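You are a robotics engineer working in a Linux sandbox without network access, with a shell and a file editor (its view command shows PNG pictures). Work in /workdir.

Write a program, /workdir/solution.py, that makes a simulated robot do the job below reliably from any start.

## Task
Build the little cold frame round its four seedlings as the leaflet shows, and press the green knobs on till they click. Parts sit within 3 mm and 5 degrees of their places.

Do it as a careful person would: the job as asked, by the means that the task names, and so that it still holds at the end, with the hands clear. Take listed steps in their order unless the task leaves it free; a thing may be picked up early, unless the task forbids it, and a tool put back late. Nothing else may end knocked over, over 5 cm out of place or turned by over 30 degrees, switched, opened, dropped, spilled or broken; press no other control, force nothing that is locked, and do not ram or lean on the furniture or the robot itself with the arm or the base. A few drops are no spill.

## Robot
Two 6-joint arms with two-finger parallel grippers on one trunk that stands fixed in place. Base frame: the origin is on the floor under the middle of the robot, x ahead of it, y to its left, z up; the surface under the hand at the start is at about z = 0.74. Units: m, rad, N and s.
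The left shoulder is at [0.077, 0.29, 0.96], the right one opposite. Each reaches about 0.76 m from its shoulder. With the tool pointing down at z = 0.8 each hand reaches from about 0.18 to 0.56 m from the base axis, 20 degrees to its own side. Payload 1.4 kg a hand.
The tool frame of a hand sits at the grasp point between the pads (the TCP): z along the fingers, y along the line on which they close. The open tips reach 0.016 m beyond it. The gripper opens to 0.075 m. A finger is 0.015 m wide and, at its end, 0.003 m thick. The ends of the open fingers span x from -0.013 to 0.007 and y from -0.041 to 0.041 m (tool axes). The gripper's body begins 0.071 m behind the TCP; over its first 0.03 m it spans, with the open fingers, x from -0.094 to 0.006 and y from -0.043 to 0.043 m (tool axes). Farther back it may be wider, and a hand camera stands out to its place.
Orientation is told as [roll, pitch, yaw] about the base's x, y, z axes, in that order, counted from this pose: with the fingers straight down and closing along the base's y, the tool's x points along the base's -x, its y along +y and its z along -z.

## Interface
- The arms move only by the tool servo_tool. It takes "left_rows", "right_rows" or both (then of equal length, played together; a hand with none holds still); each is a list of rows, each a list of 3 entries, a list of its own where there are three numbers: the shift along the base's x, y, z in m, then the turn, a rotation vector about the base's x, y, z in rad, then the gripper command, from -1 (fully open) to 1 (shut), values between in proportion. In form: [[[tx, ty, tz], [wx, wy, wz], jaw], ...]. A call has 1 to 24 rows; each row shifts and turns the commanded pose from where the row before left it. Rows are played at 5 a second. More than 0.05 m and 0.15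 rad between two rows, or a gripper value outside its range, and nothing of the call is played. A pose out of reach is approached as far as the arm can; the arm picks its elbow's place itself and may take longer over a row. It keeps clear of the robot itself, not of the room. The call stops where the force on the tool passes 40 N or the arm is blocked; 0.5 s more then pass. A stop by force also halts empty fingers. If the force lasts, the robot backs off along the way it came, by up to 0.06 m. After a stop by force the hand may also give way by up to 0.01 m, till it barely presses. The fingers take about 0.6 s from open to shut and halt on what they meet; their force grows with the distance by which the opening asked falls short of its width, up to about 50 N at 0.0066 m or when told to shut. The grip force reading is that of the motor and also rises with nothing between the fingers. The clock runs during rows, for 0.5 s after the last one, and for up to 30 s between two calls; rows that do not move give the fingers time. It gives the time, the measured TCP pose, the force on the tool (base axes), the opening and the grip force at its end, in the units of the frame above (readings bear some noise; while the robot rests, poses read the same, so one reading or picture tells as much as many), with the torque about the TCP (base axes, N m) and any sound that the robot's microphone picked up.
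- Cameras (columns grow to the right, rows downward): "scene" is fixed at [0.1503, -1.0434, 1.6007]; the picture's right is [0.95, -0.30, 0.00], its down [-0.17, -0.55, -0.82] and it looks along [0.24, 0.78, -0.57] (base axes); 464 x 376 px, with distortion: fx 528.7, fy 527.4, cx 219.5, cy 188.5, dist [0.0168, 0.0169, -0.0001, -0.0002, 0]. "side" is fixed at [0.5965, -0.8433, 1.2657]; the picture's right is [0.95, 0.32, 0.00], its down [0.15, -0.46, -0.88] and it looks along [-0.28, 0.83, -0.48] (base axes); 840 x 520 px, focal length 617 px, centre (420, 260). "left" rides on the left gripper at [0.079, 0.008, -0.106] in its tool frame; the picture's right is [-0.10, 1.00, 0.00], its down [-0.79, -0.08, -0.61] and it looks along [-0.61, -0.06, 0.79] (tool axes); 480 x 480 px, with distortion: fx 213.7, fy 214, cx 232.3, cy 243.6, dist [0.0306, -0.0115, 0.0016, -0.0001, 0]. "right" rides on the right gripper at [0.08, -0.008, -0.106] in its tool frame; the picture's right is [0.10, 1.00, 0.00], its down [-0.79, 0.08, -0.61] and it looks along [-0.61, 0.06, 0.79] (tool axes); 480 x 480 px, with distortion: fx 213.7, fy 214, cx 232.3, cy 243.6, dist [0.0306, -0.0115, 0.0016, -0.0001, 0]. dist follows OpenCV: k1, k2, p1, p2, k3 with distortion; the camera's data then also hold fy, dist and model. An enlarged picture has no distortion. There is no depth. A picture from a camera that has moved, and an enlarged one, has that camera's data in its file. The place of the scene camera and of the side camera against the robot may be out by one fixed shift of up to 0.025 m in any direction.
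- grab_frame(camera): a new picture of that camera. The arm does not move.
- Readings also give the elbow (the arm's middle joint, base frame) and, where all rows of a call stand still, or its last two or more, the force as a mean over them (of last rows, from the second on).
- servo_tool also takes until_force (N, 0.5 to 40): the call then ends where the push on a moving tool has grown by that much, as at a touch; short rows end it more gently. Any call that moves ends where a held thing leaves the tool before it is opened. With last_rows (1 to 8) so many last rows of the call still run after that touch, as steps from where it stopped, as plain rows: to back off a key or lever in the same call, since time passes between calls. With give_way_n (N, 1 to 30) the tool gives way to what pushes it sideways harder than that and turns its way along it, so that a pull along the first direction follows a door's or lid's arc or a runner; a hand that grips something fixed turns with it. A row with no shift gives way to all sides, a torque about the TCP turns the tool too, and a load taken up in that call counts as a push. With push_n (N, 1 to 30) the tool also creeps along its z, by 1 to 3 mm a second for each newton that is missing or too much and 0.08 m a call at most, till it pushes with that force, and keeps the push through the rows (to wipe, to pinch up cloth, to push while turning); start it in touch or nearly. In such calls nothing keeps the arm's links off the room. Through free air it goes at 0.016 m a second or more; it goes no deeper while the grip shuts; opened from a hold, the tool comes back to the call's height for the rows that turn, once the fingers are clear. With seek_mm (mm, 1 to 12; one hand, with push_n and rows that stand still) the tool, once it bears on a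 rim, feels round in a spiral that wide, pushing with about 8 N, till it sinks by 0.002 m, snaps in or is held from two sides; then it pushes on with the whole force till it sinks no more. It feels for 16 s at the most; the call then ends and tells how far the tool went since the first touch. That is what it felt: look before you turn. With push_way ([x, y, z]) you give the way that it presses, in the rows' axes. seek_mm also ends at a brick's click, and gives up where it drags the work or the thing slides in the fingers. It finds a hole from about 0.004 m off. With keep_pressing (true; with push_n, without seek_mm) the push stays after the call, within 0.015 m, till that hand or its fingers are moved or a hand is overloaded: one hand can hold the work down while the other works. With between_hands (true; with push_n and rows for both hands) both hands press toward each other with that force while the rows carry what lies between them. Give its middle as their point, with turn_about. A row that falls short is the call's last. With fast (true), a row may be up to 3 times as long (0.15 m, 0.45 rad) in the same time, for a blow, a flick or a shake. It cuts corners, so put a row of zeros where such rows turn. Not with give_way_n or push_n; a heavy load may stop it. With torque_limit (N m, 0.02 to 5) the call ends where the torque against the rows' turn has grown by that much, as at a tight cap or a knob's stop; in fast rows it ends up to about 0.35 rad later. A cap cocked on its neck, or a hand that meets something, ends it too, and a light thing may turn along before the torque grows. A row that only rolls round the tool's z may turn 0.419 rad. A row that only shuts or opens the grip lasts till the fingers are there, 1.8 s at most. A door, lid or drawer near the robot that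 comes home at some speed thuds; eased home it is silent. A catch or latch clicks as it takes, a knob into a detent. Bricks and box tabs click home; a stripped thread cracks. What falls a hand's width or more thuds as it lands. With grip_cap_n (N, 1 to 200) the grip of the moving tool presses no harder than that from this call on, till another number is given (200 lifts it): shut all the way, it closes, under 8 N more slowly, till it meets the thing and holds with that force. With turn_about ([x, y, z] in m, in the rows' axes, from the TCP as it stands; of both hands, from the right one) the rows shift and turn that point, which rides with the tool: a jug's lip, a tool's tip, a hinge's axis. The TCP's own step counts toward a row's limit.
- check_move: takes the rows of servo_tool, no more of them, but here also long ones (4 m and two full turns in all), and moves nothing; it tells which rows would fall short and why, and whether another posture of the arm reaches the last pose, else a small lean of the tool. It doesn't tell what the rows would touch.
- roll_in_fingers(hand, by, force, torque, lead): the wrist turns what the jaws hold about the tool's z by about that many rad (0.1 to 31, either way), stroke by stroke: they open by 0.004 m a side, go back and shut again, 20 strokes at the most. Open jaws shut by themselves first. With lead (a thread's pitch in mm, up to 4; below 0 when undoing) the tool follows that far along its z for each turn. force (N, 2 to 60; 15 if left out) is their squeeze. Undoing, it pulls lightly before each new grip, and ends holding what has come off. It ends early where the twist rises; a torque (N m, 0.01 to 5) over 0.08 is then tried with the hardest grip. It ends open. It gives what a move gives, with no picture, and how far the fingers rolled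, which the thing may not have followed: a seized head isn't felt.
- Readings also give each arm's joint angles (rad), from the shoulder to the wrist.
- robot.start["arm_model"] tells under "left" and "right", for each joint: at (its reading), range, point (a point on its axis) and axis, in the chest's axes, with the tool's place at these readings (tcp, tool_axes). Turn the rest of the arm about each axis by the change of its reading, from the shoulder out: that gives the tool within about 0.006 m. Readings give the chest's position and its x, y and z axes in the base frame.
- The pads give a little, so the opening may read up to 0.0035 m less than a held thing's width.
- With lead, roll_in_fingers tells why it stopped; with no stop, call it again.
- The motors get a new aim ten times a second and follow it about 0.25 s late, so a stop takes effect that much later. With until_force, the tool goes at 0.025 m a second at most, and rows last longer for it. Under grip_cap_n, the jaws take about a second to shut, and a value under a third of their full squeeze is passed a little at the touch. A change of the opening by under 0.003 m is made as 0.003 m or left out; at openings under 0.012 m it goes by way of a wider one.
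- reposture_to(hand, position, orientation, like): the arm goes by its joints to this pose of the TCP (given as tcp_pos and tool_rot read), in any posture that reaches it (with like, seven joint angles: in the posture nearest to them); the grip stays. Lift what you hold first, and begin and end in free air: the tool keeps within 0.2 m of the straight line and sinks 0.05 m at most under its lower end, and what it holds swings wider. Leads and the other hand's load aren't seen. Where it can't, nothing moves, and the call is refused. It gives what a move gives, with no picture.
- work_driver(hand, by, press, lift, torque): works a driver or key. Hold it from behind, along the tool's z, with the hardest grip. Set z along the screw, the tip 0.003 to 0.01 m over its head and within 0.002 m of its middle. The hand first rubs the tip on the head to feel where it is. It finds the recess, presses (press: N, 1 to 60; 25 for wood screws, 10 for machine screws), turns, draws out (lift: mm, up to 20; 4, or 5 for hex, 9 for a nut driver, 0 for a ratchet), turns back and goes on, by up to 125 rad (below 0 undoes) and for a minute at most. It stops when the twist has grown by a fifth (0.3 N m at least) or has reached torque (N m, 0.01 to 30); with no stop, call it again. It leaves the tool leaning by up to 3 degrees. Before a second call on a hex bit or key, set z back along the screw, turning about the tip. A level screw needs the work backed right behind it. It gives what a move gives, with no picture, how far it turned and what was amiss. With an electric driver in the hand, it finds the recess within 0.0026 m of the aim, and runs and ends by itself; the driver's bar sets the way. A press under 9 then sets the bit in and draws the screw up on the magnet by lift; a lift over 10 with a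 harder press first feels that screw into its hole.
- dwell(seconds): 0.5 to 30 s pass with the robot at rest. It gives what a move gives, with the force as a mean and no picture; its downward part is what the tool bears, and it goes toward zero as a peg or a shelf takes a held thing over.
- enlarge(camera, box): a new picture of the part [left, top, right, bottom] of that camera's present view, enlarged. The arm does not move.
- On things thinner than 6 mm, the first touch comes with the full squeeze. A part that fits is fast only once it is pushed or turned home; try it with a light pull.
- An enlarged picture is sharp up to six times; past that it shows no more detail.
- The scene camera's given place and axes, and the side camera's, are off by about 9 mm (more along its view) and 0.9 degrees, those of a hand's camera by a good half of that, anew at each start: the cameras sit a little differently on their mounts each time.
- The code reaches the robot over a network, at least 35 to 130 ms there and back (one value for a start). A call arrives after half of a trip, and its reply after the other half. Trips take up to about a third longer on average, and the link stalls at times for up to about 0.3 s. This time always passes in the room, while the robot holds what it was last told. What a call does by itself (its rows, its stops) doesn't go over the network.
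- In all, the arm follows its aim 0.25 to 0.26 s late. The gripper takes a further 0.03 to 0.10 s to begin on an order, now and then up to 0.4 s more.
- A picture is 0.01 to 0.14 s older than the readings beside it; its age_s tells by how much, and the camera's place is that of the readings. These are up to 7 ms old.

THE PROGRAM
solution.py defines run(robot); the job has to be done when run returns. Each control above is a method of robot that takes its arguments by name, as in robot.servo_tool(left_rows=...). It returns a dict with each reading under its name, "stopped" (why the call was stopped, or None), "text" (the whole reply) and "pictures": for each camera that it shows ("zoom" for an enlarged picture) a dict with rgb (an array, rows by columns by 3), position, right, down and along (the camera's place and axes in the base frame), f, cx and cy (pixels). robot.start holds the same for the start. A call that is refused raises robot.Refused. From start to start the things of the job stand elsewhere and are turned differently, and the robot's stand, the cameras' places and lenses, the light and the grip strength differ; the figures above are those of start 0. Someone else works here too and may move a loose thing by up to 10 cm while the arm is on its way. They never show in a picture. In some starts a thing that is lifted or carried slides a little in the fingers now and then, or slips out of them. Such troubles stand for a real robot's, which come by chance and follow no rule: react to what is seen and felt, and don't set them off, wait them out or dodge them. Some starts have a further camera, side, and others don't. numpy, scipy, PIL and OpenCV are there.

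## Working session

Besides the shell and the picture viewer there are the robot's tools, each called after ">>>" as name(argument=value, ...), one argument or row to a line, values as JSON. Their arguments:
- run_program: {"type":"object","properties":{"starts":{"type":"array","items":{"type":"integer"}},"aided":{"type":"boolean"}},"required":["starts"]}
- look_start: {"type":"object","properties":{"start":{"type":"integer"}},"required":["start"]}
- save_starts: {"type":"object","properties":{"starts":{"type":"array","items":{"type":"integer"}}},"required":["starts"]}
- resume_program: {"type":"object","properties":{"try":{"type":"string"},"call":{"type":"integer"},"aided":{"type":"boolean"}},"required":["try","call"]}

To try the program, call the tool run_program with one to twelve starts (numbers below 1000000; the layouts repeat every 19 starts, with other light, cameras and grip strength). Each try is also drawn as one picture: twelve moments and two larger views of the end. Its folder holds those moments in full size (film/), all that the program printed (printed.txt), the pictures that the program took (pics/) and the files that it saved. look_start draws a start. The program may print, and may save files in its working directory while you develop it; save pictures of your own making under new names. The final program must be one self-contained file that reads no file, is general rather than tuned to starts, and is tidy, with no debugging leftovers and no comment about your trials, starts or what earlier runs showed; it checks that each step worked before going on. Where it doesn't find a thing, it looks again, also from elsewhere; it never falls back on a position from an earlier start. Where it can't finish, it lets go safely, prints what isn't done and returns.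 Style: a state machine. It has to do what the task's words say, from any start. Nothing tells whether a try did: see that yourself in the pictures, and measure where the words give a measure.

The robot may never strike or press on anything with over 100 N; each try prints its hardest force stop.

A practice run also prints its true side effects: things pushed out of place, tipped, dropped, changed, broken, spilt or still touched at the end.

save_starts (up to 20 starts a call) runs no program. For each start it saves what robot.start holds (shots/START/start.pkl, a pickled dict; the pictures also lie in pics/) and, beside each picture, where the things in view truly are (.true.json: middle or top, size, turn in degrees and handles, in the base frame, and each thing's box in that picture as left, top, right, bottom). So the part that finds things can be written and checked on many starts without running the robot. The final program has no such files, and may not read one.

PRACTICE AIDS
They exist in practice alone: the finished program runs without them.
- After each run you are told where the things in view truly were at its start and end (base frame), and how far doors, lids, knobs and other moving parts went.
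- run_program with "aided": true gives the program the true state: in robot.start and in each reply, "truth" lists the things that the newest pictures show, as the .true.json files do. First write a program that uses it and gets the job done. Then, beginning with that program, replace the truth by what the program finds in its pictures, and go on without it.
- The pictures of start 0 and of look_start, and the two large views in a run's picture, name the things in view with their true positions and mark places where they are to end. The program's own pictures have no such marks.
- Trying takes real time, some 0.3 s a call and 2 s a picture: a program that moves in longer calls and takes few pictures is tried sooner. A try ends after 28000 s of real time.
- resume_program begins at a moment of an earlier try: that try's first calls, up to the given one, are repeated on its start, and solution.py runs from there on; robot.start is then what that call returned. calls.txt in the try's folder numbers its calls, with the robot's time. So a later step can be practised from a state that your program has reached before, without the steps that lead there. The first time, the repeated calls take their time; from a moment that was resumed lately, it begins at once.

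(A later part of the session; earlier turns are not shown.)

View /workdir/runs/080_start247/film.png

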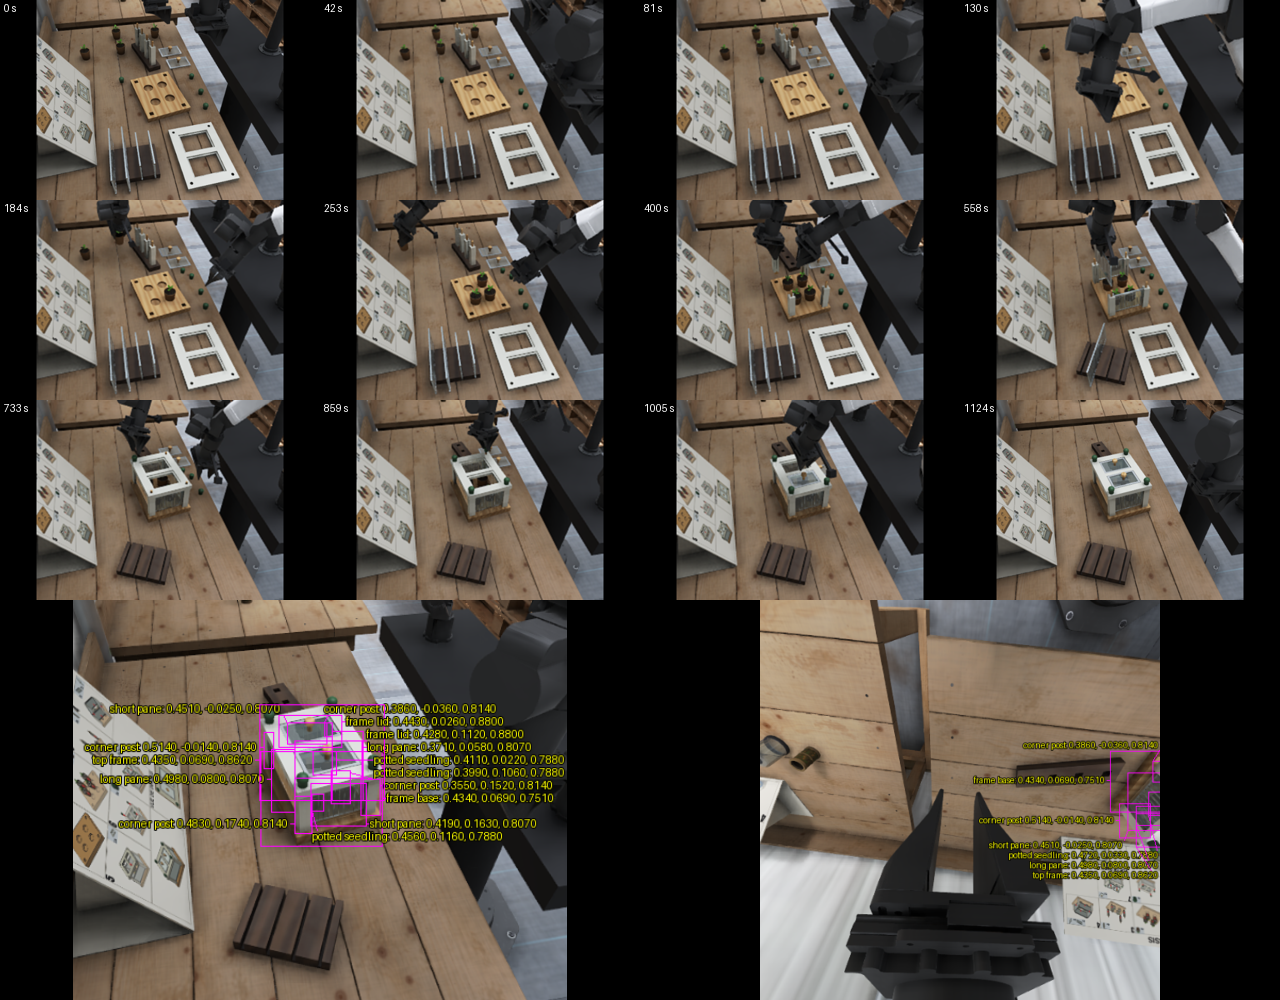

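```bash
cd /workdir; cat > /tmp/sheet.py <<'E'
from PIL import Image, ImageDraw
import glob, sys
s,a,b=sys.argv[1],int(sys.argv[2]),int(sys.argv[3])
fs=sorted(glob.glob(f'/workdir/runs/{s}/pics/*zoom.png'), key=lambda f:int(f.split('/')[-1].split('_')[0]))[a:b or None]
W=10;T=190
o=Image.new('RGB',(W*T,-(-len(fs)//W)*T))
for i,f in enumerate(fs):
    im=Image.open(f).convert('RGB'); im.thumbnail((T,T)); ImageDraw.Draw(im).text((2,2),f.split('/')[-1].split('_')[0],fill=(255,255,0)); o.paste(im,(i%W*T,i//W*T))
o.save('/workdir/view/a.png')
E
python /tmp/sheet.py 080_start247 -60 0
```

```text
(no output)
```

View /workdir/view/a.png

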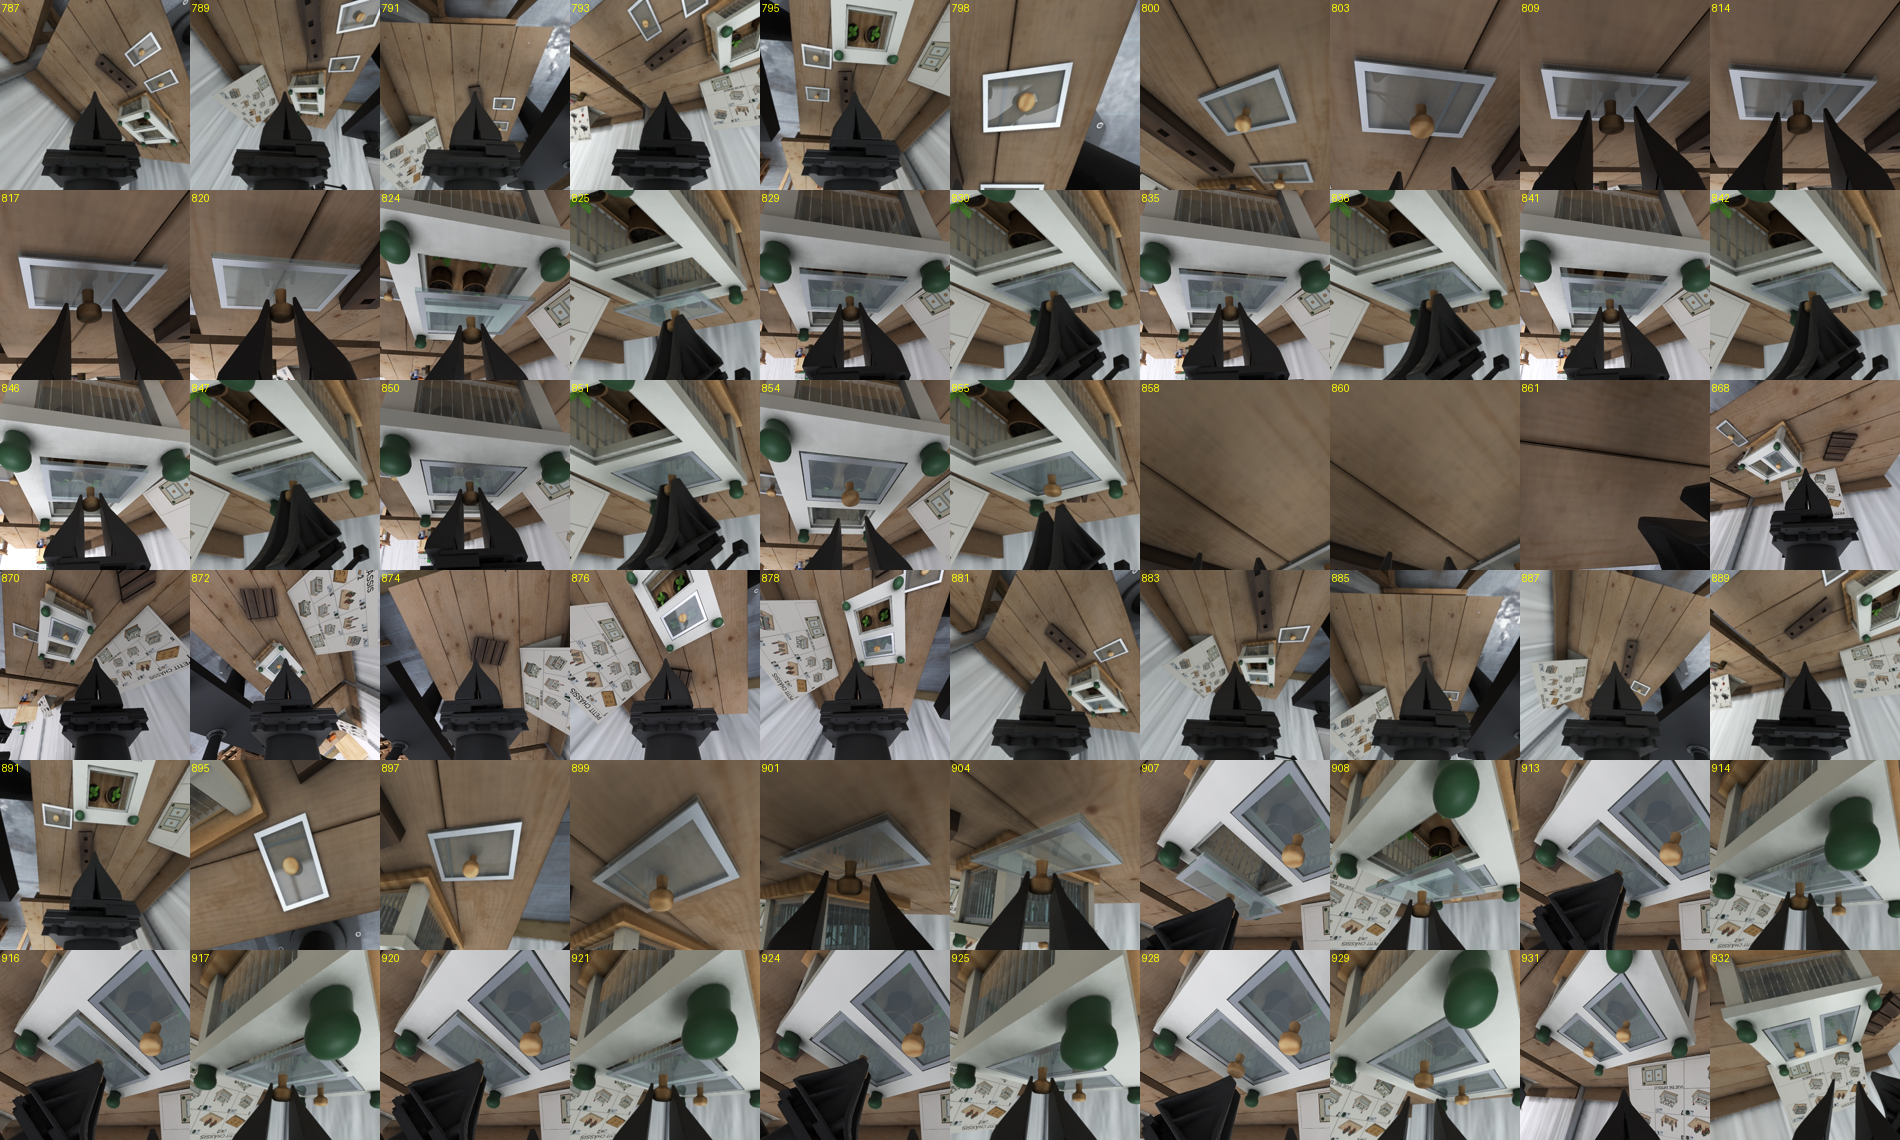

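```bash
cd /workdir; sed -i 's/W=10;T=190/W=14;T=135/' /tmp/sheet.py; python /tmp/sheet.py 080_start245 30 128; cp view/a.png view/b.png; python /tmp/sheet.py 080_start252 -140 -28
```

```text
(no output)
```

View /workdir/view/b.png

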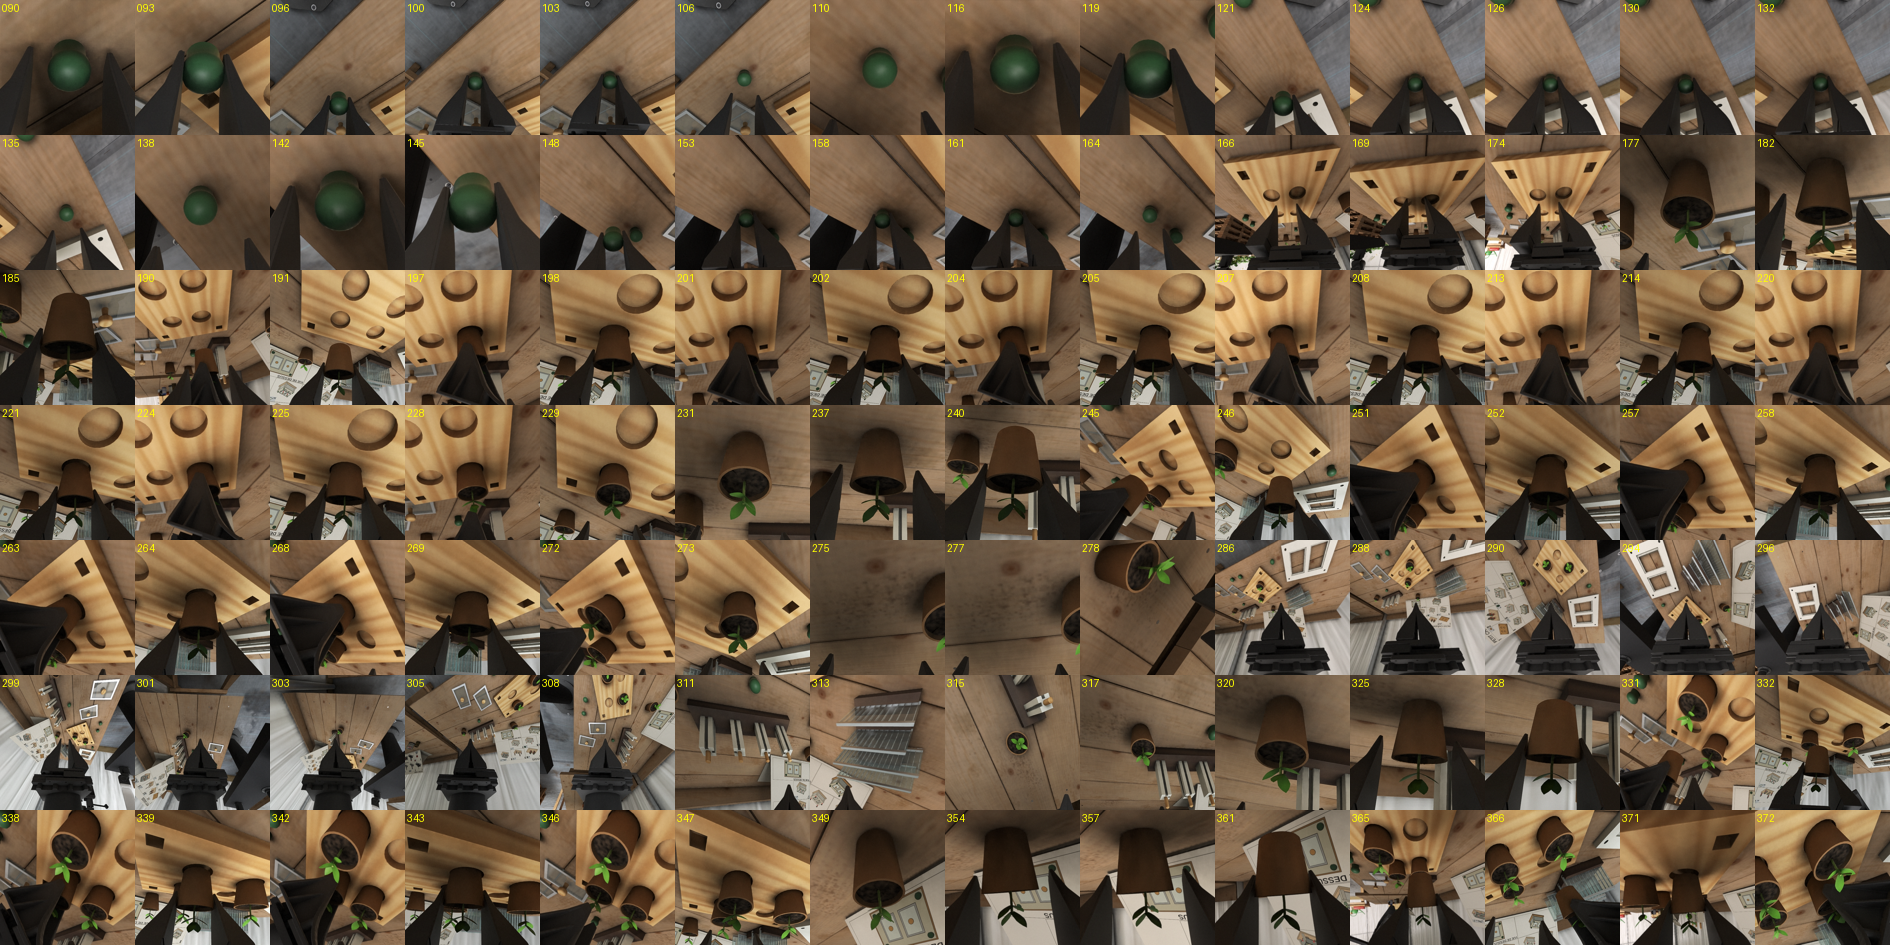

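View /workdir/view/a.png

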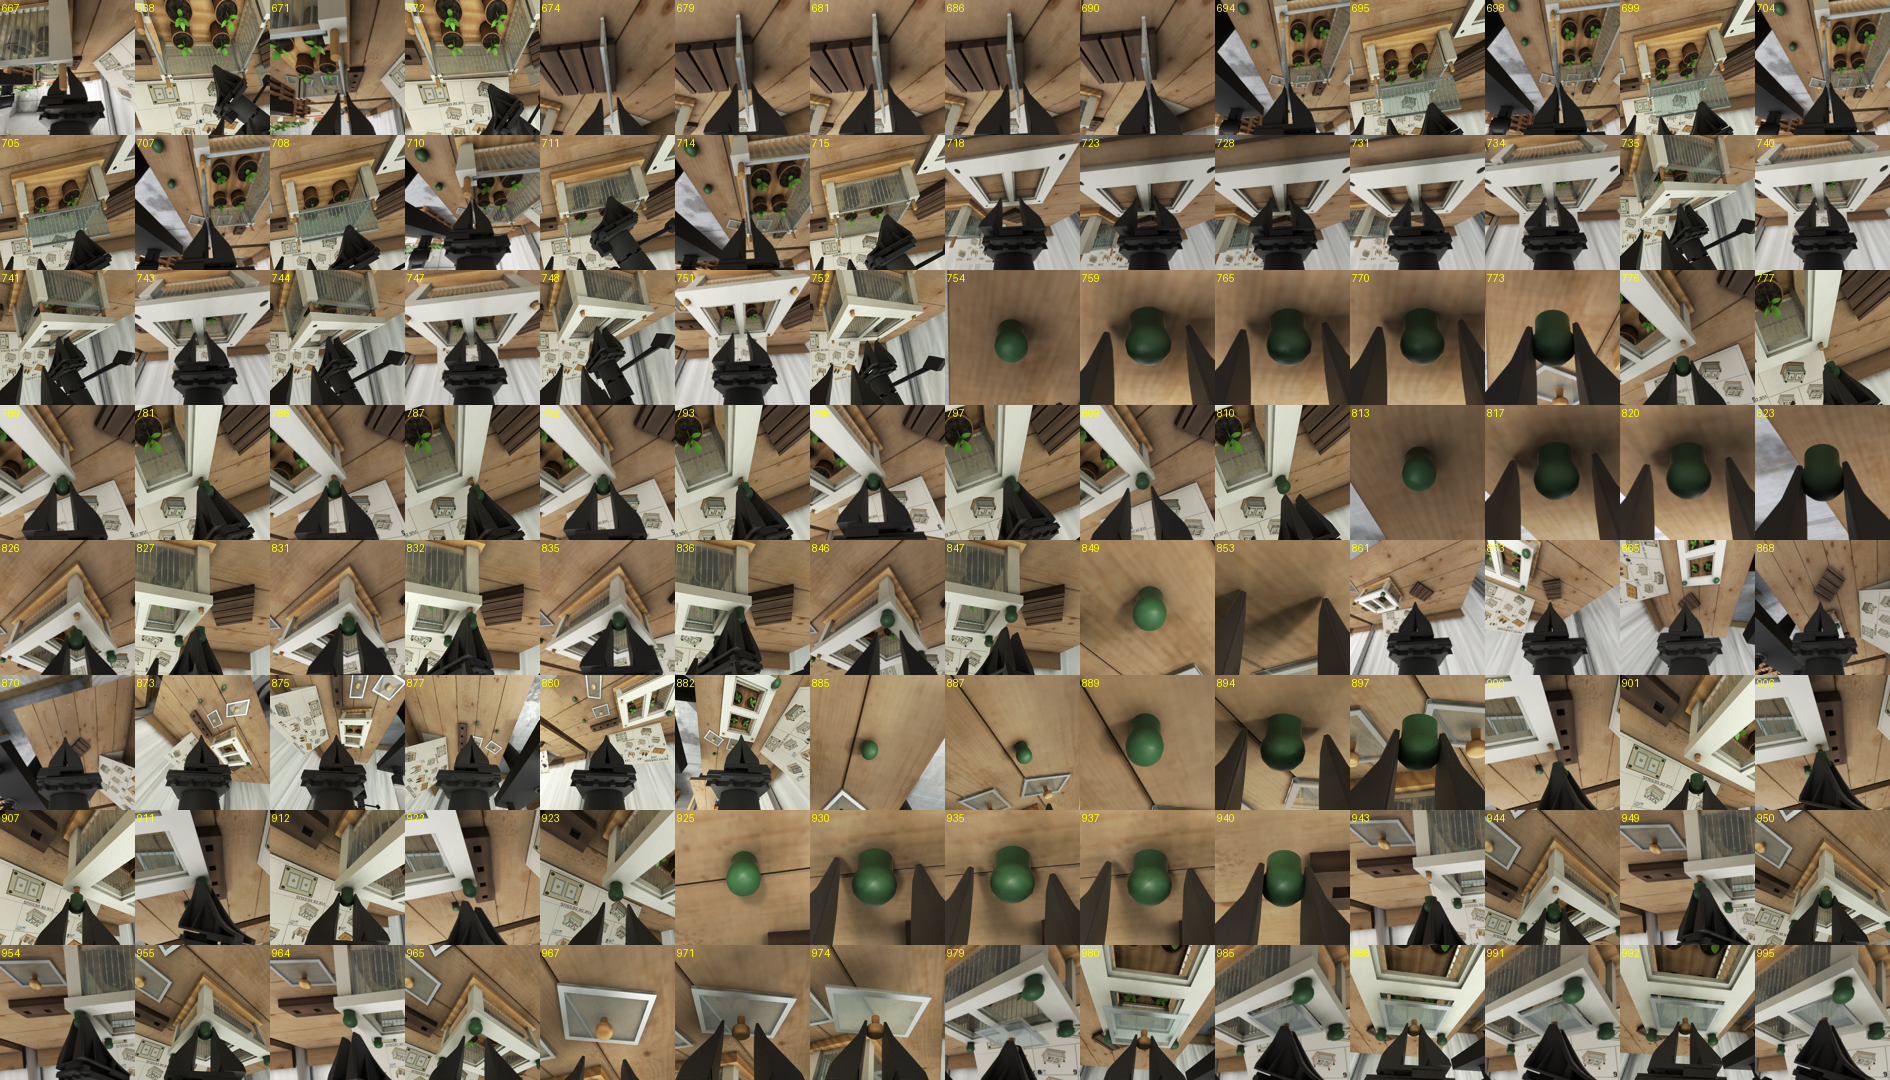

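```bash
cd /workdir; for d in runs/080_*; do rm -rf $d/pics; done; cmp solution.py runs/080_start252/solution.py && echo "solution.py is the file that was tried"; du -sh /workdir
```

```text
solution.py is the file that was tried
1022M	/workdir
```

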